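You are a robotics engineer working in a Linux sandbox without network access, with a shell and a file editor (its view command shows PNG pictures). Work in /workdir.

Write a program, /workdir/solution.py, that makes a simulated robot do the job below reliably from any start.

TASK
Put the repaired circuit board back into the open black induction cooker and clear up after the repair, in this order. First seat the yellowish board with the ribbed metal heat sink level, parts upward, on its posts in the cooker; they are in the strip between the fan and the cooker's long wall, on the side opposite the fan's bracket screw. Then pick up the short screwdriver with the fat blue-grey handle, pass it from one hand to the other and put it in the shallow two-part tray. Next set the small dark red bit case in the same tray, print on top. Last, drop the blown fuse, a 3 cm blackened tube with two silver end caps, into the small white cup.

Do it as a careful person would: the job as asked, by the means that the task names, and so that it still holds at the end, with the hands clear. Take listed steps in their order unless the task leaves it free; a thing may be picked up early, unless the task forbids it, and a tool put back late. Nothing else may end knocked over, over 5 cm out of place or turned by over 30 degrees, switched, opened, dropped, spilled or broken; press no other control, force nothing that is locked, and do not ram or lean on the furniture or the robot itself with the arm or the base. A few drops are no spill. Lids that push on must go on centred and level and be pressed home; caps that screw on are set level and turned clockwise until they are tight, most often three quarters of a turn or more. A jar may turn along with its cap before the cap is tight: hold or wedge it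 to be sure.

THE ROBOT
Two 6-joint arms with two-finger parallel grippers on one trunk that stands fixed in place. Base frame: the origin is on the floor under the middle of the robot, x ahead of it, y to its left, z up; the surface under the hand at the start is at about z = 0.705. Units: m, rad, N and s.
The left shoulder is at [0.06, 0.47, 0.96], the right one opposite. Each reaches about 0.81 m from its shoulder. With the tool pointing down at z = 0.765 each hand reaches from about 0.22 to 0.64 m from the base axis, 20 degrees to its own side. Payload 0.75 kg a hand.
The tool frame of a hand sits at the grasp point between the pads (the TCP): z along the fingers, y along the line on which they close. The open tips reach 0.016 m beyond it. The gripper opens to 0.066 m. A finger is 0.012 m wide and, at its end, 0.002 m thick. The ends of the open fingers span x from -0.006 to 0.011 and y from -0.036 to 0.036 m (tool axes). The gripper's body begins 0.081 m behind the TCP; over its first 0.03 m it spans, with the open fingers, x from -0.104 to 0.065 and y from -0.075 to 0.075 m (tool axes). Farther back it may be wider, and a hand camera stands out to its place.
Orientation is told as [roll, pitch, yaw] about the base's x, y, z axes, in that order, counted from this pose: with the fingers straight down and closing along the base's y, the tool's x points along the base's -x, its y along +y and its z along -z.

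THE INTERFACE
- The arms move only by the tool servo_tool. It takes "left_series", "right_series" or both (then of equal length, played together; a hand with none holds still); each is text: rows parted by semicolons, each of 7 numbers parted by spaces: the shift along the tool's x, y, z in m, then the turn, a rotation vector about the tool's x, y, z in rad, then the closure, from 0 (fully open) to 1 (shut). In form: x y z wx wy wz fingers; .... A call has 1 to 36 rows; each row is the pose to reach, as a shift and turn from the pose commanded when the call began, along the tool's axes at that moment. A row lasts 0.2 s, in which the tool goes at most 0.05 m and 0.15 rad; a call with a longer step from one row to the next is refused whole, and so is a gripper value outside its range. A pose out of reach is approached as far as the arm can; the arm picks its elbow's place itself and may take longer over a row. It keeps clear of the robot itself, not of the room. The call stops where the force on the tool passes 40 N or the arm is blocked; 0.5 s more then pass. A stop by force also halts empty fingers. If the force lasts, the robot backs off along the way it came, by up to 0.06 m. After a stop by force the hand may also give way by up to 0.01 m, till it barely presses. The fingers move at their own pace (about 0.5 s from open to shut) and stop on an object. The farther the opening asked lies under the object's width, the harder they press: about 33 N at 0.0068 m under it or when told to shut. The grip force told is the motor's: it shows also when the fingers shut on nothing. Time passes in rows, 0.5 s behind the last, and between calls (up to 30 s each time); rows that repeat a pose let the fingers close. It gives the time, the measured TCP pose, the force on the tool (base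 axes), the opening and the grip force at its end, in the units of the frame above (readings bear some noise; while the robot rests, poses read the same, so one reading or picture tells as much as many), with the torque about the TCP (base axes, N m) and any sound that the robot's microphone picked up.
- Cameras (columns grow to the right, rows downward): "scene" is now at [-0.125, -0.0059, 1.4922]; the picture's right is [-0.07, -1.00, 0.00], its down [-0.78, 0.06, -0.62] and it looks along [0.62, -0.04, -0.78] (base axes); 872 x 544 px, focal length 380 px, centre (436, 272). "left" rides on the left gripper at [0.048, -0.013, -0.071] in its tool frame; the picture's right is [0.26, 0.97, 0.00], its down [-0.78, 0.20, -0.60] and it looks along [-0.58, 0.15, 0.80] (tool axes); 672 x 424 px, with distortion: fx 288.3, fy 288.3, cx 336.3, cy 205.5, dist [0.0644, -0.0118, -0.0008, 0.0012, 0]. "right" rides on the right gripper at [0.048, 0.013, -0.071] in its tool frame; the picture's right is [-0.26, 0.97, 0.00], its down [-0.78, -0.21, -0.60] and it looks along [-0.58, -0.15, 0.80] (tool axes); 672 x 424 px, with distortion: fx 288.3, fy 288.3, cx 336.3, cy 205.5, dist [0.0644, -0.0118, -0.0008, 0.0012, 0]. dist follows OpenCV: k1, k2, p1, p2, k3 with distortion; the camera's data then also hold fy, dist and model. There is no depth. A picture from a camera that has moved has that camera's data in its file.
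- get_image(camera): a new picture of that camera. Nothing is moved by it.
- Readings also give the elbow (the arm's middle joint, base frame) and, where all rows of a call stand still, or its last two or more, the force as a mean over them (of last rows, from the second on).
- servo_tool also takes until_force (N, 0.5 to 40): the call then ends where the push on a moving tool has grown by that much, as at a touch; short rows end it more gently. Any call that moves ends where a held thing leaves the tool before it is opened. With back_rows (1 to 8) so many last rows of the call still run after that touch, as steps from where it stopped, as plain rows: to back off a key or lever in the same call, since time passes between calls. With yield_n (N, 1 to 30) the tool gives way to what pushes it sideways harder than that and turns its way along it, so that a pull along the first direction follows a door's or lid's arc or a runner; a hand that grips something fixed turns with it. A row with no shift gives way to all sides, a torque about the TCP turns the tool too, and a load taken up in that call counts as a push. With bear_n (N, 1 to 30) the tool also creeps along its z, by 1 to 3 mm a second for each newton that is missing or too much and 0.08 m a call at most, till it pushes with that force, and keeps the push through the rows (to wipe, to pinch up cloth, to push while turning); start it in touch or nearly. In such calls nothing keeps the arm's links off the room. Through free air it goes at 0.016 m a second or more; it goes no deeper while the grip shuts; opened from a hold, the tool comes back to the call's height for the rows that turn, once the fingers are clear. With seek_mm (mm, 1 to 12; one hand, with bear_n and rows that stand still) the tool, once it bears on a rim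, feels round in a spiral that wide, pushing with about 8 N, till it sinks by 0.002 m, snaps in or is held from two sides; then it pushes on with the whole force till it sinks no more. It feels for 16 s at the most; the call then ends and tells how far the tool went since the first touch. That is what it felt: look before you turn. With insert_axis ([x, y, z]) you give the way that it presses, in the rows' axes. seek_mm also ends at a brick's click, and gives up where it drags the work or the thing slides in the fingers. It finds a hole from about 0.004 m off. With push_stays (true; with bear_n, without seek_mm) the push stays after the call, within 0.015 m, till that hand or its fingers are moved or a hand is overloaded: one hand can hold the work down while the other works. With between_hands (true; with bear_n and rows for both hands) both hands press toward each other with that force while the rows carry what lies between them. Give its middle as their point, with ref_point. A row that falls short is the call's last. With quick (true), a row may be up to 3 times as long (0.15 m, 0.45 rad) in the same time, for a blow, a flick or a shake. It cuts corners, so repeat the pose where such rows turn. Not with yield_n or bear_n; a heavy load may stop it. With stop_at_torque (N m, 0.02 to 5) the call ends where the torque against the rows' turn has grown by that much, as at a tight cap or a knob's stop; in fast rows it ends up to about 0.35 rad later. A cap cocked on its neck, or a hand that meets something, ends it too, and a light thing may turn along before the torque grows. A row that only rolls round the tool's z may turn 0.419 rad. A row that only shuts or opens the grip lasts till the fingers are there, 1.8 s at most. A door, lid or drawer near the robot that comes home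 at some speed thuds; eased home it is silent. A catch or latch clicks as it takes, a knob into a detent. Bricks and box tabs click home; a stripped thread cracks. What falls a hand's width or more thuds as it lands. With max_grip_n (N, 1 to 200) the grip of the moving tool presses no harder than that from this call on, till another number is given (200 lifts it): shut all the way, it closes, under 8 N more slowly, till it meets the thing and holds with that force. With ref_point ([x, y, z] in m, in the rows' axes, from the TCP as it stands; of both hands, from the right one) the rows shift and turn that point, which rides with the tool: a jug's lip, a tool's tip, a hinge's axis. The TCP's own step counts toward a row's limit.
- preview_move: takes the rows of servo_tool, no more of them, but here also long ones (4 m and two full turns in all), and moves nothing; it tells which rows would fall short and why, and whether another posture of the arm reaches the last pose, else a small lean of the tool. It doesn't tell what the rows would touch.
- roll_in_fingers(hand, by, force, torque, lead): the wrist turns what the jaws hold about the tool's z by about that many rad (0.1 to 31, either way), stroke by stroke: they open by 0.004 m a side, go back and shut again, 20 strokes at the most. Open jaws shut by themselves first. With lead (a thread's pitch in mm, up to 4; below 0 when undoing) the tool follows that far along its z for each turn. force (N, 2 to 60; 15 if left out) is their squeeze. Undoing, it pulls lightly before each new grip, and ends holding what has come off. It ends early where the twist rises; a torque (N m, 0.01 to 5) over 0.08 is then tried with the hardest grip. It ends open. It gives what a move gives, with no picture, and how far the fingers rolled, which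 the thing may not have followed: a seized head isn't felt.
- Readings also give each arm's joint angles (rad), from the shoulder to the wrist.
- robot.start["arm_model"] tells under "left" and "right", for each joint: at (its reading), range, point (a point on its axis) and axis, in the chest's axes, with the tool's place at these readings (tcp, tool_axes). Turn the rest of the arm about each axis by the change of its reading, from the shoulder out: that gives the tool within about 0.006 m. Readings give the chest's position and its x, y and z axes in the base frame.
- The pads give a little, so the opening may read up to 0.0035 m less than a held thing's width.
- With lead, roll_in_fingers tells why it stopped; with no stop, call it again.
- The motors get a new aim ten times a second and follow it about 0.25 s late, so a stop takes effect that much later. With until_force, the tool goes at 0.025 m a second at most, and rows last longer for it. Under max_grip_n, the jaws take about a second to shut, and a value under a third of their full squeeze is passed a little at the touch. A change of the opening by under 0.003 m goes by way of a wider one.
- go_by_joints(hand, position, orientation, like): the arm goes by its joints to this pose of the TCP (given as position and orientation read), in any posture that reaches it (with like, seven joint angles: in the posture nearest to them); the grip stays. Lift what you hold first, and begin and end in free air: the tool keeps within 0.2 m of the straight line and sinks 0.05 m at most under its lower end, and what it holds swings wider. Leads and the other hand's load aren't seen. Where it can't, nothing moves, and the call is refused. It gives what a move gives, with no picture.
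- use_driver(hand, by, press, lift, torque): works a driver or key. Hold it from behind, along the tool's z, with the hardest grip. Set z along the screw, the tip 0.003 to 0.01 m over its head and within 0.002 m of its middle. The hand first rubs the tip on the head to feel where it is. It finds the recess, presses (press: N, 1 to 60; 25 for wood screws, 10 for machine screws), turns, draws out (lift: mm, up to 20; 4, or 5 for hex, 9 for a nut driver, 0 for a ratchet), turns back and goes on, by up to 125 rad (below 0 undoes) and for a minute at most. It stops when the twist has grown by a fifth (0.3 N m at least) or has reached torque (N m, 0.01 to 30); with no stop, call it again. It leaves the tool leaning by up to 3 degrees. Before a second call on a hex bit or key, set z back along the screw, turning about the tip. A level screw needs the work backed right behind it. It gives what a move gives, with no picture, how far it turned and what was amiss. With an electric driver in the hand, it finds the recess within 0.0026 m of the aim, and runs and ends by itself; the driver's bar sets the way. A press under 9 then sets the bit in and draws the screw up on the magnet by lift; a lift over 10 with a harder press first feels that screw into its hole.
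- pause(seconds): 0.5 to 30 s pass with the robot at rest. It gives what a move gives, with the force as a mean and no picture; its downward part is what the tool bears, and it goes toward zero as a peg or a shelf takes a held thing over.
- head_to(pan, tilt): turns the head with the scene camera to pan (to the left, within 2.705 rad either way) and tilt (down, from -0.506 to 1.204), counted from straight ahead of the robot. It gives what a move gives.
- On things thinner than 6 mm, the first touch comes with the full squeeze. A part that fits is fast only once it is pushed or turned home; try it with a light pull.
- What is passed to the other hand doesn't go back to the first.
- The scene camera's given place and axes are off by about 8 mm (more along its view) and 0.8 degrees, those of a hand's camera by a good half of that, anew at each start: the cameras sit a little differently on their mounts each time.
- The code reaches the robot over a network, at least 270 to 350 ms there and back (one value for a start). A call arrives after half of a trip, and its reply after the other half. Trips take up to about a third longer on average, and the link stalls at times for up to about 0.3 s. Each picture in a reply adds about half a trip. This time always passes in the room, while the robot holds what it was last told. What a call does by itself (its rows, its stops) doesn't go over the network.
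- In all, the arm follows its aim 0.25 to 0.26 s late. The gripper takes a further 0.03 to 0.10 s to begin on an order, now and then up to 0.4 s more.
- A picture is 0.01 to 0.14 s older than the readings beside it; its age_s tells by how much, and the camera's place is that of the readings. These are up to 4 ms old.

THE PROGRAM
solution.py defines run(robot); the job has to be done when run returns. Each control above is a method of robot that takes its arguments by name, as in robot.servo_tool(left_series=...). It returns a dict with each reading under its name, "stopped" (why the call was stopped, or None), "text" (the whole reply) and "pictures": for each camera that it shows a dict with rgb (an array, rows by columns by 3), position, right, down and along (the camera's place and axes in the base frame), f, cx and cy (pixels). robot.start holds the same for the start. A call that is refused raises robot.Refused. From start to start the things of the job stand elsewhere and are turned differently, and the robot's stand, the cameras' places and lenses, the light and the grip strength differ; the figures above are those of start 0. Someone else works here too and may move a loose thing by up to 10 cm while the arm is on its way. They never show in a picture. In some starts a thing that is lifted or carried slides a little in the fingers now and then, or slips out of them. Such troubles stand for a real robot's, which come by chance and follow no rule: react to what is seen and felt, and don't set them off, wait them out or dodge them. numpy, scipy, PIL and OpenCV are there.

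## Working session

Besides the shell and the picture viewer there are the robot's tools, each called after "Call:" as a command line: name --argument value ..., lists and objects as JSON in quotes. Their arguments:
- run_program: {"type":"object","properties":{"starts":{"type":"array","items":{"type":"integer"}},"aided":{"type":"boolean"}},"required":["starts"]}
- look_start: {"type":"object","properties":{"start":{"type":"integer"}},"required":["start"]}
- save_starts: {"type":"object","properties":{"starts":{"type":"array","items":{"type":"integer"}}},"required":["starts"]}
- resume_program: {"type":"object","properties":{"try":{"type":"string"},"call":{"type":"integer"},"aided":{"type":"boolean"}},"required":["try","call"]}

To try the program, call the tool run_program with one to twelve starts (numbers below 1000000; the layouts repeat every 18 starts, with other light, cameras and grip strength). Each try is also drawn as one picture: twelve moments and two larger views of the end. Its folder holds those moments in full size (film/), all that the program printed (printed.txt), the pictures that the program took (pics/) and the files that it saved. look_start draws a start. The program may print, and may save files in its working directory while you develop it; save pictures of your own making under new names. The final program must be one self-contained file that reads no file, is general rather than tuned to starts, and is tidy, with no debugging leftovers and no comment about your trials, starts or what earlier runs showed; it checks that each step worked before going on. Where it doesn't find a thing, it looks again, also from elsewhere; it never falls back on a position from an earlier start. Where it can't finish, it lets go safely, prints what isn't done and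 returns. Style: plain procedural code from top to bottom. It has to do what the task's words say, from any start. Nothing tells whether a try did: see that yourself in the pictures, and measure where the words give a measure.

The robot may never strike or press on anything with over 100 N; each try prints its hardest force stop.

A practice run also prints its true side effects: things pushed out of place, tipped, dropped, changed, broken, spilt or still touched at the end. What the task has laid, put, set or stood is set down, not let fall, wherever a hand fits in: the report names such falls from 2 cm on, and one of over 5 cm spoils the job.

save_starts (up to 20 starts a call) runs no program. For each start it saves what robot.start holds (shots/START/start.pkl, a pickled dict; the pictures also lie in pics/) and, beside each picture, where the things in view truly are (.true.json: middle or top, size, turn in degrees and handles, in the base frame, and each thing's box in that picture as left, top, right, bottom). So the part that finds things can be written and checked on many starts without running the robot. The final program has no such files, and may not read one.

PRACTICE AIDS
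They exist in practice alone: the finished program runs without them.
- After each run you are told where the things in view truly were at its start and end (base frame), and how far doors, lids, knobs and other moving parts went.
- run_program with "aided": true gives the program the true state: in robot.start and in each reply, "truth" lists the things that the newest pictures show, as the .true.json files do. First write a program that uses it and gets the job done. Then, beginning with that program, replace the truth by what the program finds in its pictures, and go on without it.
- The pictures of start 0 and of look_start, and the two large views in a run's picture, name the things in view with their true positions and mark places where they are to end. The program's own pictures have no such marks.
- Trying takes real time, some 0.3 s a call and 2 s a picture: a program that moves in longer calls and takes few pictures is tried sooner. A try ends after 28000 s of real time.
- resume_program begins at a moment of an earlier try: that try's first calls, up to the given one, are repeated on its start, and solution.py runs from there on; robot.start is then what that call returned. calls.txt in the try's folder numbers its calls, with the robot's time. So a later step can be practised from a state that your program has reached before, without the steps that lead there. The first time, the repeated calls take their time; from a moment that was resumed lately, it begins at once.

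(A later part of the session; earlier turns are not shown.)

View /workdir/dev/v.png

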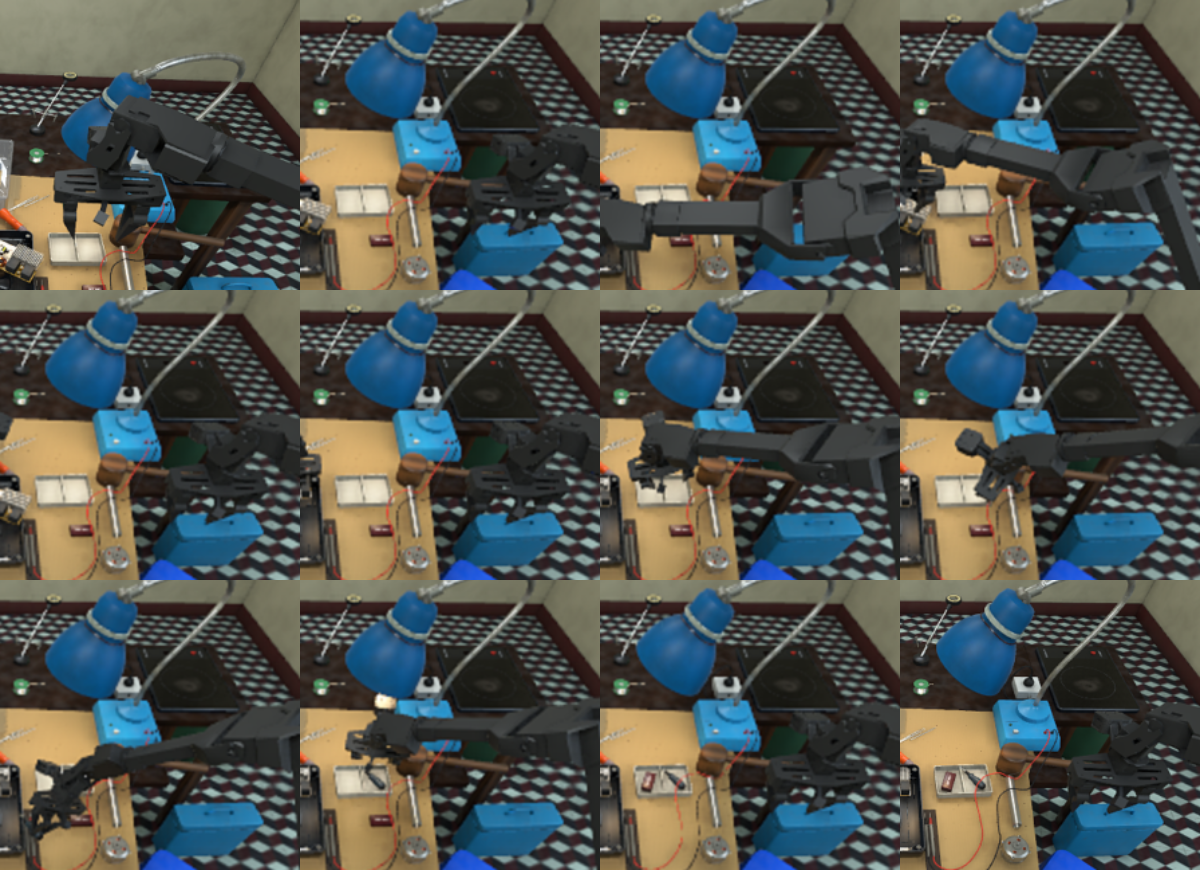

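```bash
cd /workdir; ls; wc -l src/*.py; cat src/a_base.py
```

```text
dev
pics
runs
shots
solution.py
src
src_old
start0
  350 src/a_base.py
  160 src/b_poses.py
  106 src/c_calib.py
  263 src/d_find.py
  111 src/e_look.py
  218 src/f_hold.py
  206 src/g_steps.py
   52 src/h_run.py
 1466 total
"""Seat the circuit board in the cooker, then put away screwdriver, bit case and fuse.

The arms' readings are some degrees off, so each arm first calibrates itself on the
cooker's brass screw bosses. Things are found by matching simple solid models to the
pictures. Poses are 4 x 4 matrices in the base frame; units are m, rad and N.
"""
from itertools import product
from types import SimpleNamespace as Record

import cv2
import numpy as np
from numpy.linalg import inv, norm
from scipy.optimize import least_squares
from scipy.spatial import ConvexHull
from scipy.spatial.transform import Rotation


class Trouble(Exception):
    """A step cannot be carried on as planned."""


class OutOfReach(Trouble):
    """No pose of the arm serves the purpose."""


class Setback(Trouble):
    """A thing has been moved, missed or lost; its step is taken up again."""


# ---------------------------------------------------------------- geometry

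def twist(six):
    """Pose from a shift and a rotation vector."""
    pose = np.eye(4)
    pose[:3, 3] = six[:3]
    pose[:3, :3] = cv2.Rodrigues(np.array(six[3:], float))[0]
    return pose


def shift(x, y, z):
    return twist([x, y, z, 0, 0, 0])


def turn(x=0.0, y=0.0, z=0.0):
    return twist([0, 0, 0, x, y, z])


def step_to(start, end):
    """Shift and rotation vector from one pose to another, in the axes of the first."""
    change = inv(start) @ end
    return np.r_[change[:3, 3], Rotation.from_matrix(change[:3, :3]).as_rotvec()]


def carry(pose, points):
    return np.asarray(points, float) @ pose[:3, :3].T + pose[:3, 3]


def placed(pose, position):
    """The same axes at another position."""
    return shift(*(position - pose[:3, 3])) @ pose


def raised(pose, height):
    return shift(0, 0, height) @ pose


def heading(direction):
    return np.arctan2(direction[1], direction[0])


def tilt_of(pose):
    return np.arccos(np.clip(pose[2, 2], -1, 1))


def angle_between(one, two):
    return np.arctan2(norm(np.cross(one, two)), one @ two)


def box(xs, ys, zs):
    """Corners of a box or rectangle, given in mm."""
    return np.array(list(product(xs, ys, zs)), float) / 1000


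def solid(corners, margin):
    """Bounding planes of a convex body, grown by a margin."""
    planes = np.unique(ConvexHull(corners).equations.round(6), axis=0)
    return planes - [0, 0, 0, margin]


def block_gap(frame, blocks, points):
    """How far points are from blocks (x from, x to, y from, y to, top; mm in a frame). Negative inside."""
    x, y, z = np.moveaxis(carry(inv(frame), points), -1, 0)[..., None]
    x_from, x_to, y_from, y_to, top = np.transpose(blocks) / 1000
    beyond = np.stack([np.maximum(x_from - x, x - x_to), np.maximum(y_from - y, y - y_to), z - top])
    return (norm(np.maximum(beyond, 0), axis=0) + np.minimum(beyond.max(0), 0)).min(-1)


def hidden(points, eye, planes):
    """Which points lie in or behind a convex body, as seen from the eye."""
    at_point = points @ planes[:, :3].T + planes[:, 3]
    rise = planes[:, :3] @ eye + planes[:, 3] - at_point
    crossing = -at_point / np.where(rise == 0, 1e-12, rise)
    enter = np.where(rise < 0, crossing, 0).max(-1)
    leave = np.where(rise >= 0, crossing, 1).min(-1)
    return np.maximum(enter, 0) < np.minimum(leave, 1)


# ---------------------------------------------------------------- the arms

TABLE_HEIGHT, BOSS_HEIGHT = 0.705, 0.735
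SIDES = {"left": 1, "right": -1}
DOWN = turn(y=np.pi)
FULL_OPENING = 0.066
TIP = 0.016
UPPER_ARM, FOREARM, HAND = np.array([0.06, 0, 0.3]), 0.3, 0.2
JOINT_LOW = np.array([-3.0, -1.7, 0.62, -2.9, 0.2, -2.9])
JOINT_HIGH = np.array([3.0, 1.21, 2.9, 2.9, 2.1, 2.9])
# Friction lets each joint rest this far to either side of its mean sag.
JOINT_PLAY = np.array([2.5, 17, 7, 2.5, 4, 2]) / 1000
JOINT_SAG = np.array([0, 8, -2, -3, 2, 3]) / 1000
# Likely size of an arm's errors: joint zeros, camera shift and turn, shoulder place.
ARM_ERROR = np.r_[15, 15, 15, 50, 50, 25, [4] * 3, [9] * 3, [8] * 3] / 1000
FINGER = [np.r_[box([-4.5, 7.5], [0.5, 2.5], [16]), box([-19, 22], [1, 19], [-40])],
          box([-26, 26], [1, 26], [-39, -66])]
GRIPPER_BODY = box([-104, 65], [-75, 75], [-66, -150])


def tool_pose(arm, q):
    """Where the tool of a faultless arm is at these joint angles."""
    elbow = shift(*arm.shoulder) @ turn(z=q[0]) @ turn(y=q[1]) @ shift(*UPPER_ARM)
    wrist = elbow @ turn(y=q[2]) @ shift(0, 0, FOREARM) @ turn(z=q[3]) @ turn(y=q[4])
    return wrist @ twist([0, 0, HAND, 0, 0, q[5]])


def joint_angles(arm, pose):
    """The inverse of tool_pose; the elbow comes out straight where the pose is too far."""
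    wrist = pose[:3, 3] - HAND * pose[:3, 2] - arm.shoulder
    span, upper = norm(wrist), norm(UPPER_ARM)
    crank = np.arctan2(UPPER_ARM[0], UPPER_ARM[2])
    at_shoulder = np.arccos(np.clip((span**2 + upper**2 - FOREARM**2) / (2 * span * upper), -1, 1))
    at_elbow = np.arccos(np.clip((span**2 - upper**2 - FOREARM**2) / (2 * upper * FOREARM), -1, 1))
    q = [heading(wrist), np.arccos(wrist[2] / span) - at_shoulder - crank, at_elbow + crank]
    rest = inv(turn(z=q[0]) @ turn(y=q[1] + q[2])) @ pose
    return np.r_[q, heading(rest[:3, 2]), tilt_of(rest), np.arctan2(rest[2, 1], -rest[2, 0])]


def true_pose(arm, q, error=None):
    """Where the tool really is when the joints read q."""
    error = arm.error if error is None else error
    return shift(*error[12:]) @ tool_pose(arm, q + error[:6])


def joints_for(arm, pose):
    """What the joints read when the tool really is at this pose."""
    return joint_angles(arm, shift(*-arm.error[12:]) @ pose) - arm.error[:6]


def where(arm):
    return true_pose(arm, arm.q)


def read_pose(reading, hand):
    roll, pitch, yaw = reading[hand + "_orientation"]
    return shift(*reading[hand + "_position"]) @ turn(z=yaw) @ turn(y=pitch) @ turn(x=roll) @ DOWN


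def camera_pose(picture):
    pose = shift(*picture["position"])
    pose[:3, :3] = np.transpose([picture["right"], picture["down"], picture["along"]])
    return pose


def take_reading(job, reading):
    for hand, arm in job.arms.items():
        arm.q = joint_angles(arm, read_pose(reading, hand))
        arm.opening = reading[hand + "_opening"]
        if reading["stopped"]:
            arm.command = read_pose(reading, hand)


def set_up(robot):
    """The record of all that is known; cooker and lamp have rough places until they are found."""
    job = Record(robot=robot, arms={}, cooker=shift(0.45, 0.05, BOSS_HEIGHT), lamp=np.array([2.0, 0, 2.0]),
                 last_seen={}, seated=False, passed=False)
    for hand, side in SIDES.items():
        pose = read_pose(robot.start, hand)
        job.arms[hand] = Record(
            name=hand, side=side, shoulder=np.array([0.06, 0.47 * side, 0.96]),
            mount=inv(pose) @ camera_pose(robot.start["pictures"][hand]),
            error=np.zeros(len(ARM_ERROR)), command=pose, sag=JOINT_SAG.copy(), closure=0.0, load=None)
    take_reading(job, robot.start)
    return job


def other(job, arm):
    return job.arms["right" if arm.name == "left" else "left"]


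# ---------------------------------------------------------------- moving

def check_loads(job):
    for arm in job.arms.values():
        if arm.load and arm.opening < arm.load.least_opening:
            thing, arm.load = arm.load.thing, None
            job.last_seen[thing.name] = shift(*where(arm)[:2, 3], thing.level)
            raise Setback(f"the {thing.name} slipped out of the {arm.name} hand")


def send(job, arm, poses, **options):
    """Command the poses one after another. Returns why the arm stopped, or None."""
    rows = []
    for start, end in zip([arm.command] + poses, poses):
        step = step_to(start, end)
        parts = int(max(norm(step[:3]) / 0.045, norm(step[3:]) / 0.14)) + 1
        rows += [start @ twist(step * (k + 1) / parts) for k in range(parts)]
    for first in range(0, len(rows), 36):
        batch = rows[first:first + 36]
        text = ";".join(" ".join(f"{v:.5f}" for v in [*step_to(arm.command, row), arm.closure])
                        for row in batch)
        reading = job.robot.servo_tool(**{arm.name + "_series": text}, **options)
        arm.command = batch[-1]
        take_reading(job, reading)
        check_loads(job)
        if reading["stopped"]:
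            return reading["stopped"]
    return None


def follow(job, arm, path, free=True):
    """Lead the joints along a path, each command running ahead by the joint's friction."""
    start, poses = arm.q, []
    last, command = start, joint_angles(arm, arm.command)
    for q in path:
        way = np.sign(q - last) * (abs(q - last) > 0.0012)
        command = np.where(way == 0, command, q - arm.sag + way * JOINT_PLAY)
        last = np.where(way == 0, last, q)
        poses.append(tool_pose(arm, command))
    stopped = send(job, arm, poses)
    if free and not stopped:
        lag = arm.q - command
        slid = (arm.q - start) * way > 0.004
        sag = np.where(slid, lag + way * JOINT_PLAY, np.clip(arm.sag, lag - JOINT_PLAY, lag + JOINT_PLAY))
        arm.sag = np.clip(arm.sag + 0.6 * (sag - arm.sag), JOINT_SAG - 0.025, JOINT_SAG + 0.025)
    return stopped


def path_to(arm, goal, pace):
    """Joint angles for each row of a straight move; pace is the tool's way in one row."""
    start = where(arm)
    step = step_to(start, goal)
    rows = int(max(norm(step[:3]), abs(joints_for(arm, goal) - arm.q).max() / 5) / pace) + 1
    return [joints_for(arm, start @ twist(step * (k + 1) / rows)) for k in range(rows)]


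def arrived(arm, goal, within):
    miss = step_to(where(arm), goal)
    return norm(miss[:3]) < within and norm(miss[3:]) < 0.008 + 4 * within


def move(job, arm, goal, within=0.006, pace=0.022):
    """Bring the tool straight to the goal, and correct until it is close enough."""
    stops = 0
    for _ in range(6):
        stops += bool(follow(job, arm, path_to(arm, goal, pace)))
        if stops > 2:
            raise Setback(f"the {arm.name} arm was stopped on its way")
        if arrived(arm, goal, within):
            return


def set_fingers(job, arm, opening, force=200):
    arm.closure = float(np.clip(1 - opening / FULL_OPENING, 0, 1))
    send(job, arm, [arm.command] * 5, max_grip_n=force)


def touch_down(job, arm, goal):
    """A short slow move that may end in touch, and so is not corrected."""
    follow(job, arm, path_to(arm, goal, 0.003), free=False)


# ---------------------------------------------------------------- pictures

def hand_solids(pose, opening, with_body):
    parts = [(part + [0, opening / 2, 0]) * [1, side, 1] for part in FINGER for side in (1, -1)]
    return [solid(carry(pose, part), 0.002) for part in parts + [GRIPPER_BODY] * with_body]


def take_view(job, arm=None, of_load=False):
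    """A picture from a hand's camera, or from the scene camera, of what is held or else past it."""
    name = arm.name if arm else "scene"
    picture = job.robot.get_image(camera=name)["pictures"][name]
    view = Record(arm=arm, image=np.float32(picture["rgb"]), pose=camera_pose(picture),
                  focal=np.array([picture["f"], picture.get("fy", picture["f"])]),
                  centre=np.array([picture["cx"], picture["cy"]]),
                  distortion=picture.get("dist", np.zeros(5)),
                  hands=[(each, each.q, each.opening) for each in job.arms.values()],
                  loads=[solid(carry(where(each) @ each.load.pose, each.load.thing.points), 0.003)
                         for each in job.arms.values() if each.load and not of_load])
    if arm:
        view.q = joint_angles(arm, view.pose @ inv(arm.mount))
    aim_view(view)
    return view


def eye_pose(arm, q, error=None):
    error = arm.error if error is None else error
    return true_pose(arm, q, error) @ twist(error[6:12]) @ arm.mount


def aim_view(view):
    """Give a view its calibrated pose and the hands that stand in its way."""
    if view.arm:
        view.pose = eye_pose(view.arm, view.q)
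    view.blockers = view.loads + [part for arm, q, opening in view.hands
                                  for part in hand_solids(true_pose(arm, q), opening, arm is not view.arm)]


def to_pixels(view, local):
    """Pixels of points given in the camera's axes."""
    k1, k2, p1, p2 = view.distortion[:4]
    flat = np.clip(local[..., :2] / np.maximum(local[..., 2:], 1e-4), -1.7, 1.7)
    x, y = flat[..., 0], flat[..., 1]
    r = x * x + y * y
    radial = 1 + k1 * r + k2 * r * r
    bent = np.stack([x * radial + 2 * p1 * x * y + p2 * (r + 2 * x * x),
                     y * radial + 2 * p2 * x * y + p1 * (r + 2 * y * y)], -1)
    return bent * view.focal + view.centre


def project(view, points):
    return to_pixels(view, carry(inv(view.pose), points))


def visible(view, points):
    pixels = project(view, points)
    seen = ((pixels > 3) & (pixels < np.array(view.image.shape[1::-1]) - 4)).all(-1)
    for planes in view.blockers:
        seen[seen] = ~hidden(points[seen], view.pose[:3, 3], planes)
    return seen


def sample(image, pixels):
    return cv2.remap(image, np.float32(pixels), None, cv2.INTER_LINEAR, borderMode=cv2.BORDER_REPLICATE)


def plane_grid(pose, half, cell):
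    """A square of points in the x-y plane of a pose; columns run along x, rows along y."""
    ticks = np.arange(-round(half / cell), round(half / cell) + 1) * cell
    x, y = np.meshgrid(ticks, ticks)
    return carry(pose, np.dstack([x, y, 0 * x]))
```

```bash
cd /workdir; cat src/b_poses.py
```

```text
# ---------------------------------------------------------------- choosing poses

# Balls (x, y, z, radius in the tool's axes) that cover the hand behind its fingers.
HAND_BALLS = np.array([[-85, 0, -108, 32], [0, 55, -100, 28], [0, -55, -100, 28], [45, 0, -88, 24],
                       [0, 0, -145, 48], [0, 0, -200, 45]]) / 1000
# The lamp's shade hangs askew; its place is the middle of its rim.
SHADE_RADIUS, SHADE_TILT = 0.095, turn(x=0.31)
# How high things stand on the bench, as blocks in the cooker's frame: the work area, the cooker, the strip
# behind it, the clutter at both sides, and the boxes stacked at the back.
SKYLINE = [(-999, 999, -999, 999, -7), (-145, 145, -188, 188, 6), (145, 999, -150, 999, 20),
           (-999, 999, 210, 999, 50), (-999, 999, -999, -375, 14), (120, 999, -999, -390, 45),
           (235, 999, -150, 999, 92), (235, 999, 135, 999, 115), (0, 999, 280, 999, 145)]
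LOOSE_BOARD = (-145, 160, -230, 60, 37)
# Lines of sight in the tool's axes: between open fingers, and beside what the left hand holds.
BETWEEN_FINGERS, BESIDE_LOAD = np.array([-0.40, 0, 0.92]), np.array([-0.15, 0.55, 0.82])


def hand_axes(yaw, forward=0.0, sideways=0.0):
    """Fingers down, turned by yaw, then leaning ahead and to the robot's right."""
    return turn(x=-sideways, y=-forward) @ turn(z=yaw) @ DOWN


def finger_points(opening):
    """Points along the edges of the fingers' ends, in the tool's axes."""
    edges = np.linspace(FINGER[0][:4], FINGER[0][4:], 15)[:11].reshape(-1, 3) + [0, opening / 2, 0]
    return np.r_[edges, edges * [1, -1, 1]]


def hand_gap(job, pose):
    return (block_gap(job.cooker, SKYLINE, carry(pose, HAND_BALLS[:, :3])) - HAND_BALLS[:, 3]).min()


def tip_gap(job, arm, pose):
    """How far the fingers and what they hold would be from the bench."""
    points = finger_points(arm.opening)[::3]
    if arm.load:
        points = np.r_[points, carry(arm.load.pose, arm.load.thing.points[::3])]
    return block_gap(job.cooker, SKYLINE + [LOOSE_BOARD] * (not job.seated), carry(pose, points)).min()


def lamp_gap(job, pose):
    balls = carry(inv(shift(*job.lamp) @ SHADE_TILT) @ pose, HAND_BALLS[:, :3])
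    beside = np.maximum(norm(balls[:, :2], axis=1) - SHADE_RADIUS, 0)
    return (np.hypot(beside, np.minimum(balls[:, 2], 0)) - HAND_BALLS[:, 3]).min()


def hands_apart(one, two):
    """The gap between two hands behind their fingers."""
    apart = norm(carry(one, HAND_BALLS[:, :3])[:, None] - carry(two, HAND_BALLS[:, :3]), axis=2)
    return (apart - HAND_BALLS[:, 3] - HAND_BALLS[:, 3:]).min()


def feasible(job, arm, pose, margin=0.012):
    """Whether the arm can take this pose with its hand clear of bench and lamp."""
    q = joints_for(arm, pose)
    return ((JOINT_LOW < q) & (q < JOINT_HIGH)).all() and hand_gap(job, pose) > margin and lamp_gap(job, pose) > 0.025


def strain(arm, pose):
    """Grows toward the shoulder's stop, and as the elbow straightens, where friction reads as a large force."""
    q = joints_for(arm, pose)
    return 30 * max(q[1] - 1.14, 0)**2 + 5 * max(1.05 - q[2], 0)**2


def route(job, arm, goal):
    """Joint angles along the flattest arc that keeps hand and load clear of bench, lamp and other hand."""
    direct = [true_pose(arm, q) for q in np.linspace(arm.q, joints_for(arm, goal), 17)]
    bulge = np.sin(np.linspace(0, np.pi, 17)).round(6)**0.6
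    other_hand = where(other(job, arm))
    least, best = np.inf, None
    for back, up in sorted(product([0, 0.025, 0.06, 0.1], [0, 0.01, 0.025, 0.05, 0.08, 0.12]), key=sum):
        cost, path = back + up, []
        if cost > least:
            break
        for pose, share in zip(direct, bulge):
            path.append(np.clip(joints_for(arm, shift(-back * share, 0, up * share) @ pose), JOINT_LOW, JOINT_HIGH))
            pose = true_pose(arm, path[-1])
            gaps = np.array([tip_gap(job, arm, pose) - (0.018 if arm.load else 0.028), hand_gap(job, pose) - 0.025,
                             lamp_gap(job, pose) - 0.035, hands_apart(pose, other_hand) - 0.035])
            cost += 300 * (np.minimum(gaps, 0)**2).sum() + 0.2 * max(0.9 - path[-1][2], 0)**2
        if cost < least:
            least, best = cost, np.array(path)
    places = np.array([true_pose(arm, q)[:3, 3] for q in best])
    ways = np.maximum(norm(np.diff(places, axis=0), axis=1), abs(np.diff(best, axis=0)).max(1) / 5)
    rows = np.r_[0, np.cumsum(ways)] / 0.024
    ticks = np.linspace(0, rows[-1], int(rows[-1]) + 2)[1:]
    return np.transpose([np.interp(ticks, rows, angles) for angles in best.T])


def travel(job, arm, goal, within=0.02):
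    """Go to a pose through free air."""
    for _ in range(4):
        if not follow(job, arm, route(job, arm, goal)) or arrived(arm, goal, 0.02):
            break
    else:
        raise Setback(f"the {arm.name} arm was stopped on its way")
    if not arrived(arm, goal, within):
        move(job, arm, goal, within)


def park(job, arm):
    goal = shift(0.25, 0.34 * arm.side, 0.96) @ DOWN
    if not arrived(arm, goal, 0.05):
        travel(job, arm, goal, within=0.03)


def look_pose(arm, target, axes, distance):
    """The pose with these axes from which the camera sees the target past fingers and load."""
    sight = BESIDE_LOAD * [1, arm.side, 1] if arm.load else BETWEEN_FINGERS
    return placed(axes, target - carry(axes, arm.mount[:3, 3] + distance * sight))


def look_at(job, arm, target, distance, yaw, earlier=None, steep=False):
    """Take a picture of a point from near this yaw: from another side than an earlier view, or steeply from above."""
    choices = np.array(list(product(np.arange(-8, 9) * 0.3, np.arange(-1, 7) * 0.15, np.arange(-4, 5) * 0.15,
                                    [0, 0.03, 0.07])))
    costs = choices**2 @ [0.1, 1, 1, 50]
    least, best = np.inf, None
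    for k in np.argsort(costs, kind="stable"):
        if costs[k] > least:
            break
        swing, forward, sideways, further = choices[k]
        pose = look_pose(arm, target, hand_axes(yaw + swing, forward, sideways), distance + further)
        if (feasible(job, arm, pose, margin=0.04) and tip_gap(job, arm, pose) > 0.035
                and hands_apart(pose, where(other(job, arm))) > 0.05):
            cost, ray = costs[k] + strain(arm, pose), (pose @ arm.mount)[:3, 3] - target
            if earlier:
                cost += 1.5 * max(0.4 - angle_between(ray, earlier.pose[:3, 3] - target), 0)
            if steep:
                cost += 10 * max(angle_between(ray, np.array([0, 0, 1])) - 0.2, 0)
            if cost < least:
                least, best = cost, pose
    if best is None:
        raise OutOfReach(f"the {arm.name} hand cannot look there")
    travel(job, arm, best)
    return take_view(job, arm)


def drawn_in(arm, pose):
    """The pose, moved toward the shoulder where it is too far."""
    wrist = pose[:3, 3] - HAND * pose[:3, 2] - arm.shoulder
    excess = max(norm(wrist) - 0.56, 0)
    return shift(*(-excess * wrist[:2] / norm(wrist[:2])), 0) @ pose


# Calibration looks of the left hand (mirrored for the right one):
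# x and y of the point on the cooker, then yaw, lean ahead and lean sideways.
SURVEY = [(-0.1, 0.1, -1.5, 0.1, -0.1), (0.05, -0.1, -2.2, 0.4, -0.5), (-0.1, -0.05, -1.5, 0.3, 0.3),
          (-0.05, 0.15, -0.7, 0.1, 0.4), (-0.05, 0.1, -0.1, 0.5, -0.1), (0.05, -0.05, 0.5, 0.0, 0.5),
          (-0.05, -0.05, 0.8, -0.2, 0.6)]


def survey_poses(job, arm):
    for x, y, yaw, forward, sideways in SURVEY:
        axes = hand_axes(yaw * arm.side, forward, sideways * arm.side)
        pose = drawn_in(arm, look_pose(arm, job.cooker[:3, 3] + [x, y * arm.side, 0], axes, 0.26))
        if feasible(job, arm, pose, margin=0.04) and tip_gap(job, arm, pose) > 0.035:
            yield pose
```

```bash
cd /workdir; cat src/c_calib.py src/d_find.py
```

```text
# ---------------------------------------------------------------- calibration

# The cooker's frame lies in the middle of its screw bosses, level with their tops.
# Its y runs along the long walls, away from the fan; the board's posts are toward +x.
# Bright round marks in the cooker: seven bosses and the fan's label.
MARKS = np.array([[120.8, 168.8, 0], [121.8, 21.3, 0], [121.4, -170.1, 0], [-121.4, -166.7, 0],
                  [-123.7, 10.6, 0], [-120.8, 168.0, 0], [-7.1, 164.7, 0], [-24.2, -66.7, -1.9]]) / 1000
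# How each looks: its radius, then its brightness in quarters of that from the middle out.
MARK_LOOKS = [(0.0064, [0, 1, 0.85, 0.55, 0])] * 7 + [(0.013, [0.9, 0.9, 1, 1, 0])]
COOKER_ERROR = np.array([0.015, 0.012, 0.025])


def unpack(job, state):
    """The cooker's pose and both arms' errors, from unknowns counted in their likely sizes."""
    x, y, yaw = state[:3] * COOKER_ERROR
    errors = dict(zip(SIDES, state[3:].reshape(2, -1) * ARM_ERROR))
    return job.rough_cooker @ twist([x, y, 0, 0, 0, yaw]), errors


def mark_pixels(job, state, view, marks):
    cooker, errors = unpack(job, state)
    eye = eye_pose(view.arm, view.q, errors[view.arm.name])
    return to_pixels(view, carry(inv(eye) @ cooker, MARKS[marks])).ravel()


def round_spots(view, centre, radius, shades, reach):
    """Pixels near a point that show a level round mark, each with how well it fits."""
    cell = radius / 8
    grid = plane_grid(shift(*centre), reach + 11 * cell, cell)
    patch = sample(np.sqrt(view.image.mean(2)), project(view, grid))
    quarters = norm(plane_grid(np.eye(4), 10 * cell, cell), axis=2) / radius * 4
    blur = 0.9 * norm(view.pose[:3, 3] - centre) / view.focal[0] / cell
    pattern = cv2.GaussianBlur(np.float32(np.interp(quarters - 0.5, range(5), shades)), (0, 0), blur)
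    fit = cv2.matchTemplate(patch, pattern, cv2.TM_CCOEFF_NORMED)
    peaks = (fit == cv2.dilate(fit, np.ones((11, 11)))) & (fit > 0.65)
    spots = []
    for row, column in np.argwhere(peaks[1:-1, 1:-1]) + 1:
        lines = fit[row, column - 1:column + 2], fit[row - 1:row + 2, column]
        offset = [(a - c) / (2 * min(a - 2 * b + c, -1e-6)) for a, b, c in lines]
        spot = grid[row + 10, column + 10] + np.r_[offset, 0] * cell
        sight = view.pose[:3, 3] - spot
        if sight[2] > 0.45 * norm(sight) and visible(view, plane_grid(shift(*spot), radius, radius)).all():
            spots.append((project(view, spot), fit[row, column]))
    return spots


def match_marks(job, view):
    """The likeliest pairing of the cooker's marks with spots in the picture."""
    marks = np.arange(len(MARKS))
    expected = mark_pixels(job, job.state, view, marks)
    slopes = np.transpose([mark_pixels(job, job.state + 0.01 * unit, view, marks) - expected
                           for unit in np.eye(len(job.state))]) / 0.01
    spread = slopes @ job.doubt @ slopes.T
    spread += np.diag(0.8 + 0.003 * np.diag(spread))
    guesses = [(0.0, [], expected, spread)]
    for mark, centre in zip(marks, carry(job.cooker, MARKS)):
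        rows = slice(2 * mark, 2 * mark + 2)
        stray = 3.5 * np.sqrt(np.trace(spread[rows, rows]))
        if norm(expected[rows] - view.centre) > 400 + min(stray, 100):
            continue
        reach = min(stray * norm(centre - view.pose[:3, 3]) / view.focal[0], 0.12)
        spots = round_spots(view, centre, *MARK_LOOKS[mark], reach)
        for score, pairs, mean, cov in list(guesses):
            weight = inv(cov[rows, rows])
            gain = cov[:, rows] @ weight
            for pixel, fit in spots:
                miss = pixel - mean[rows]
                merit = 7 + 14 * (fit - 0.8) + (np.log(np.linalg.det(weight)) - miss @ weight @ miss) / 2
                if miss @ weight @ miss < 16:
                    guesses.append((score + merit, pairs + [(mark, pixel)], mean + gain @ miss,
                                    cov - gain @ cov[rows]))
        guesses = sorted(guesses, key=lambda guess: -guess[0])[:300]
    return guesses[0][:2]


def calibrate(job, view, least_score=6):
    """Refit the cooker's pose and the arms' errors with the marks that this view shows."""
    aim_view(view)
    score, pairs = match_marks(job, view)
    if score < least_score:
        return 0
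    job.sightings[id(view)] = (view, [mark for mark, _ in pairs], np.ravel([pixel for _, pixel in pairs]))

    def misfit(state):
        misses = np.concatenate([mark_pixels(job, state, seen, marks) - pixels
                                 for seen, marks, pixels in job.sightings.values()]) / 0.4
        return np.r_[misses / (1 + (misses / 3)**2)**0.25, state]

    fit = least_squares(misfit, job.state, method="lm", xtol=1e-4, ftol=1e-5)
    job.state, job.doubt = fit.x, inv(fit.jac.T @ fit.jac)
    job.cooker, errors = unpack(job, job.state)
    for hand, arm in job.arms.items():
        arm.error = errors[hand]
    aim_view(view)
    return len(pairs)


def begin_calibration(job, cooker):
    job.cooker = job.rough_cooker = cooker
    job.state = np.zeros(len(COOKER_ERROR) + 2 * len(ARM_ERROR))
    job.doubt = np.eye(len(job.state))
    job.sightings = {}
    for arm in job.arms.values():
        arm.error = 0 * ARM_ERROR


# ---------------------------------------------------------------- what things look like

def lathe(*rings, axis=2):
    """Points of a round body from (place on the axis, radius) pairs in mm."""
    angles = np.arange(20) * np.pi / 10
    points = [[radius * np.cos(a), radius * np.sin(a), place] for place, radius in rings for a in angles]
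    return np.roll(points, axis - 2, axis=1) / 1000


def model(name, symmetry, level, parts, patches=(), wobble=(0.005, 0.005), sure=0.4):
    """A thing made of convex parts (points, colour) and of patches that have no sharp outline.

    Flat parts are markings on the others. Symmetry is how often it looks alike in a turn, 0 if
    round. Level is the usual height of its origin over the bench, wobble its likely tilt about x and y,
    sure the score from which on it counts as found.
    """
    shapes, colours = zip(*parts, *patches)
    points = np.concatenate(shapes)
    return Record(name=name, symmetry=symmetry, shapes=shapes, colours=colours, sharp=len(parts), points=points,
                  level=TABLE_HEIGHT + level, wobble=wobble, sure=sure, radius=norm(points, axis=1).max())


TAN, DARK, BLUE, GREY_BLUE = (180, 150, 98), (46, 50, 52), (25, 91, 140), (50, 66, 78)
WHITE, SHADED, STEEL, CAPACITOR = (210, 205, 185), (155, 152, 135), (140, 143, 140), (66, 66, 62)

COOKER = model("cooker", 1, 0.03,
               [(box([-141, 141], [-184, 184], [-30, 4]), (55, 55, 55)),
                (lathe((-2, 14)) + MARKS[7] * [1, 1, 0], WHITE)])
LAMP = model("lamp", 0, 0.296,
             [(carry(SHADE_TILT, lathe((0, 90), (30, 87), (60, 74), (85, 56), (95, 45))), BLUE),
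              (carry(SHADE_TILT, lathe((115, 40), (148, 39), (160, 28))), BLUE)], wobble=(0.03, 0.03))
BOARD = model("board", 1, 0.04,
              [(box([-85, 85], [-41, 41], [-1.6, 0]), (170, 145, 75)),
               (box([13, 83], [-5, 39], [0, 24.6]), (130, 128, 118)),
               (box([14.5, 40.7], [-39.5, -8.3], [0, 24]), CAPACITOR),
               (box([57.5, 81.8], [-39.4, -10.1], [0, 24]), CAPACITOR),
               (box([-79.7, -40.6], [-33.5, -10.2], [0, 23.6]), CAPACITOR)],
              [(lathe((0, 14), (11, 14)) + [-0.002, -0.025, 0], (100, 60, 25))], wobble=(0.05, 0.05))
SCREWDRIVER = model("screwdriver", 1, 0.012,
                    [(lathe((-44, 7), (-39.5, 9.8), (-30, 10.2), (-15, 10), (8, 7.8), (14, 5.5), axis=0), GREY_BLUE),
                     (lathe((14, 3.8), (30, 3.6), axis=0), (42, 46, 47)),
                     (lathe((30, 2.5), (39, 2.3), (44, 1), axis=0), STEEL)], wobble=(0.001, 0.06))
FUSE = model("fuse", 2, 0.01,
             [(lathe((-9, 2.8), (9, 2.8), axis=0), (54, 54, 48)),
              *[(np.r_[box([9, 15.5], [-2.6, 2.6], [1]), box([9, 15.5], [-1, 1], [3])] * [end, 1, 1], STEEL)
                for end in (1, -1)]], wobble=(0.001, 0.3), sure=0.48)
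CASE = model("bit case", 2, 0.016,
             [(np.r_[box([-29.5, 29.5], [-14.5, 14.5], [-13, -3]), box([-28, 28], [-13, 13], [-15.8, -0.2])],
               (90, 45, 48))],
             [(box([-15, 15], [-3.5, 3.5], [0]), (160, 130, 128))], wobble=(0.02, 0.02))
TRAY = model("tray", 2, 0.022,
             [(box([-74.5, 74.5], [-49.5, 49.5], [-22, 0]), SHADED), (box([-75, 75], [-50, 50], [0]), WHITE),
              *[(box([1.2, 72.7], [-47.7, 47.7], [0]) * [side, 1, 1], SHADED) for side in (1, -1)]],
             [(box([12, 62], [-36, 36], [-8]) * [side, 1, 1], WHITE) for side in (1, -1)])
CUP = model("cup", 0, 0.05,
            [(lathe((-50, 23), (0, 29.8)), (120, 125, 118)), (lathe((0, 30.2)), WHITE),
             (lathe((0, 28)), (130, 138, 130))])


# ---------------------------------------------------------------- finding things

OPPONENTS = np.float32([[0.6, 1.5, 0.8], [0.6, 0, -1.6], [0.6, -1.5, 0.8]])
TONE_WEIGHTS = np.float32([0.5, 1.6, 2.5])
# How much an offset in brightness, or in a hue, counts against a match.
TONE_OFFSETS = [0.03, 0.25, 0.1]


def tones(colours):
    """Brightness and two hues, to which light and colour cast only add a constant."""
    return np.log(np.float32(colours) + 18) @ OPPONENTS * TONE_WEIGHTS


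def painted(thing, eye, flatten, size):
    """A square picture of the parts' numbers, counted from 1; flatten says where a point falls."""
    image = np.zeros((size, size), np.uint8)
    depths = [norm(shape - eye, axis=1).max() * np.ptp(shape, axis=0).all() for shape in thing.shapes]
    for k in np.argsort(np.negative(depths), kind="stable"):
        outline = cv2.convexHull(np.int32(flatten(thing.shapes[k]) * 16))
        cv2.fillConvexPoly(image, outline, int(k + 1), shift=4)
    return image


def shrunk(image):
    """A third of the size, with the middle kept."""
    return cv2.blur(np.float32(image), (5, 5))[::3, ::3]


def pattern_of(thing, yaw, eye, size, cell, ground):
    """The turned thing's tones as the eye sees them in the plane of its origin, and their weights."""
    def flatten(points):
        points = carry(turn(z=yaw), points)
        return 3 * size + 3 / cell * (eye + (points - eye) * eye[2] / (eye[2] - points[:, 2:]))[:, :2]

    parts = painted(thing, carry(turn(z=-yaw), eye), flatten, 6 * size + 1)
    around = cv2.dilate(parts, cv2.getStructuringElement(cv2.MORPH_ELLIPSE, (15, 15)))
    return tones(shrunk(np.array([ground, *thing.colours])[parts])), shrunk(0.3 * (parts > 0) + 0.7 * (around > 0))


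def search(thing, views, plane, reach, yaws, ground, cell):
    """Poses with their origin in this plane where the thing matches, best first, with scores up to 1."""
    def summed(layer, kernel):
        return cv2.filter2D(layer, -1, kernel)[size:-size, size:-size]

    size, steps = int(1.35 * thing.radius / cell) + 4, round(reach / cell)
    grid = plane_grid(plane, (size + steps) * cell, cell / 3)
    shared, total, cover = np.zeros((3, len(yaws), 2 * steps + 1, 2 * steps + 1))
    for view in views:
        seen = np.float32(visible(view, grid[::3, ::3]))
        picture = tones(shrunk(sample(view.image, project(view, grid)))) * seen[..., None]
        layers = np.dstack([seen, picture, (picture**2).sum(2)])
        for k, yaw in enumerate(yaws):
            pattern, weight = pattern_of(thing, yaw, (inv(plane) @ view.pose)[:3, 3], size, cell, ground)
            mean = (pattern * weight[..., None]).sum((0, 1)) / weight.sum()
            pattern -= mean
            count, *sums, squares = np.moveaxis(summed(layers, weight), 2, 0)
            count = np.maximum(count, 1)
            cover[k] = np.maximum(cover[k], count / weight.sum())
            power = weight * (pattern**2).sum(2)
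            total[k] += squares + 0.9 * summed(seen, power) + 0.1 * power.sum()
            for c, offset in enumerate(TONE_OFFSETS):
                shown = summed(seen, weight * pattern[..., c])
                shared[k] += 2 * (summed(picture[..., c], weight * pattern[..., c]) - shown * sums[c] / count)
                total[k] += (offset * (sums[c] - shown - mean[c] * count)**2 - sums[c]**2 - shown**2) / count
    scores = shared / total * np.sqrt(cover)
    best = scores.max(0)
    peaks = sorted(np.argwhere(best == cv2.dilate(best, np.ones((9, 9)))), key=lambda at: -best[tuple(at)])
    return [(best[y, x], plane @ shift((x - steps) * cell, (y - steps) * cell, 0)
             @ turn(z=yaws[scores[:, y, x].argmax()])) for y, x in peaks[:4]]


def matches(thing, views, plane, reach, ground, swing=np.pi):
    """Search coarsely, then finely round the best places."""
    cell = np.clip(thing.radius / 16, 0.0016, 0.012)
    swing = min(swing, np.pi / thing.symmetry) if thing.symmetry else 0
    found = search(thing, views, plane, reach, np.linspace(-swing, swing, 2 * int(swing / 0.17) + 1), ground, cell)
    yaws = np.linspace(-0.12, 0.12, 7) if swing else [0]
    return [search(thing, views, pose, 2 * cell, yaws, ground, cell * 0.6)[0]
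            for score, pose in found if score >= found[0][0] - 0.22]


def outline_of(thing, pose, view, ground):
    """Visible points of the parts' outlines, with their normals in the picture, colour steps and parts."""
    def flatten(points):
        local = carry(to_camera, points)
        return 500 + 300 * np.clip(local[:, :2] / np.maximum(local[:, 2:], 0.005), -20, 20)

    to_camera = inv(view.pose) @ pose
    parts = painted(thing, inv(to_camera)[:3, 3], flatten, 1000)
    palette = np.array([ground, *thing.colours]) @ OPPONENTS
    found = []
    for k, shape in enumerate(thing.shapes[:thing.sharp], 1):
        ring = shape[cv2.convexHull(np.float32(flatten(shape)), returnPoints=False).ravel()]
        ring = np.r_[ring, ring[:1]]
        way = np.r_[0, np.cumsum(norm(np.diff(ring, axis=0), axis=1))]
        marks = np.arange(0, way[-1], max(thing.radius / 30, 0.001))
        points, ahead = [np.transpose([np.interp(marks + d, way, c, period=way[-1]) for c in ring.T])
                         for d in (0, 0.0001)]
        normals = (flatten(ahead) - flatten(points))[:, ::-1] * [1, -1]
        normals /= norm(normals, axis=1, keepdims=True) + 1e-9
        inside, outside = [parts[tuple(np.clip(flatten(points) + d * normals + 0.5, 0, 999).astype(int).T[::-1])]
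                           for d in (-1.2, 2)]
        steps = palette[outside] - palette[k]
        good = (inside == k) & (norm(steps, axis=1) > 25) & visible(view, carry(pose, points))
        found.append(np.c_[points, normals, steps, inside, abs(ahead - points).argmax(1)][good])
    found = np.concatenate(found)
    return Record(view=view, points=found[:, :3], normals=found[:, 3:5], steps=found[:, 5:8], parts=found[:, 8],
                  lengthwise=found[:, 9] == 0)


def add_edges(outline, pose, reach):
    """Give each point of an outline the pixel of the likeliest edge near it, and that edge's clearness."""
    view, normals, steps = outline.view, outline.normals[:, None], outline.steps
    offsets = np.arange(-2 * reach - 1, 2 * reach + 1.01, 0.25)
    lines = project(view, carry(pose, outline.points))[:, None] + normals * offsets[:, None]
    profile = sum(sample(view.image, lines + normals[..., ::-1] * [d, -d]) for d in (-1, 0, 1)) / 3 @ OPPONENTS
    rise = np.einsum("nsc,nc->ns", profile[:, 6:] - profile[:, :-6], steps) / (steps**2).sum(1, keepdims=True)
    peaks = (rise[:, 1:-1] >= rise[:, 2:]) & (rise[:, 1:-1] >= rise[:, :-2])
    clearness = np.clip(rise[:, 1:-1] * peaks, 0, 1)
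    best = np.arange(len(lines)), (clearness * np.exp(-(offsets[4:-4] / reach)**2 / 2)).argmax(1)
    outline.pixels, outline.clearness = lines[:, 4:-4][best], np.clip(clearness[best] * 4 - 0.2, 0, 1)
    return outline


def refine(thing, views, pose, leeway, ground, reaches=(4, 3, 2, 1.5, 1.5)):
    """Fit the thing's outlines to the edges; leeway is how far each of the pose's six numbers may be off.

    Returns a score up to 1, which is low where a part or a direction lacks its edges, and the pose.
    """
    def misses(change):
        moved = pose @ twist(change * leeway)
        return np.concatenate([((project(o.view, carry(moved, o.points)) - o.pixels) * o.normals).sum(1)
                               for o in outlines])

    def misfit(change):
        miss = misses(change)
        return np.r_[miss * np.sqrt(clearness / (1 + (3 * miss / reach)**2)**0.75), change]

    change, fitted = np.zeros(6), pose
    for reach in reaches:
        outlines = [outline_of(thing, fitted, view, ground) for view in views]
        outlines = [add_edges(outline, fitted, reach) for outline in outlines if len(outline.points)]
        if not outlines:
            return 0.0, pose
        clearness = np.concatenate([outline.clearness for outline in outlines])
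        change = least_squares(misfit, change, method="lm", xtol=1e-3).x
        fitted = pose @ twist(change * leeway)
    hits, parts = clearness * (abs(misses(change)) < 1.3), np.concatenate([o.parts for o in outlines])
    shares = [(hits[parts == k].sum() + 0.4) / ((parts == k).sum() + 2) for k in np.unique(parts)]
    lengthwise = np.concatenate([o.lengthwise for o in outlines])
    ways = [(hits[way].sum() + 0.8) / (way.sum() + 2) for way in (lengthwise, ~lengthwise)]
    return min(np.exp(np.mean(np.log(shares))) * len(hits) / (len(hits) + 10), *ways), fitted


def ground_at(job, thing, place):
    """The colour that a thing at this place is seen against."""
    if thing is not TRAY and in_tray(job, place):
        return WHITE
    in_cooker = (abs(carry(inv(job.cooker), place)[:2]) < [0.14, 0.185]).all()
    return DARK if thing is LAMP or in_cooker and thing is not COOKER else TAN


def in_tray(job, place):
    tray = job.last_seen.get(TRAY.name)
    return tray is not None and (abs(carry(inv(tray), place)[:2]) < [0.072, 0.046]).all()


def fine_cell(thing):
    return max(thing.radius / 27, 0.0008)


def look_distance(thing):
    return 0.17 + 0.6 * thing.radius


def from_afar(view, thing, pose):
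    """A close view, shrunk to the scale of an ordinary look."""
    scale = min(norm(pose[:3, 3] - view.pose[:3, 3]) / look_distance(thing), 1)
    image = cv2.resize(view.image, None, fx=scale, fy=scale, interpolation=cv2.INTER_AREA)
    return Record(image=image, pose=view.pose, focal=view.focal * scale, centre=(view.centre + 0.5) * scale - 0.5,
                  distortion=view.distortion, blockers=view.blockers)


def judge(thing, views, start, leeway, ground):
    """Refine a pose and score it by both colours and edges."""
    views = [from_afar(view, thing, start) for view in views]
    edges, pose = refine(thing, views, start, np.array(leeway), ground)
    colours, _ = search(thing, views, pose, 0, [0], ground, fine_cell(thing))[0]
    return (colours + edges) / 2, pose


def fits_near(job, thing, views, plane, reach, swing=np.pi):
    """Scored poses of the thing near a place, best first."""
    leeway = [0.003, 0.003, 0.002, *thing.wobble, 0.05]
    starts, fits = [], []
    for ground in {ground_at(job, thing, place) for place in plane_grid(plane, reach, reach).reshape(-1, 3)}:
        starts += [(score, pose) for score, pose in matches(thing, views, plane, reach, ground, swing)
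                   if reach < 0.05 or ground_at(job, thing, pose[:3, 3]) == ground]
    for _, start in sorted(starts, key=lambda found: -found[0]):
        if all(norm(start[:3, 3] - pose[:3, 3]) > 0.004 for _, pose in fits):
            fits.append(judge(thing, views, start, leeway, ground_at(job, thing, start[:3, 3])))
    return sorted(fits, key=lambda fit: -fit[0]) or [(0.0, plane)]
```

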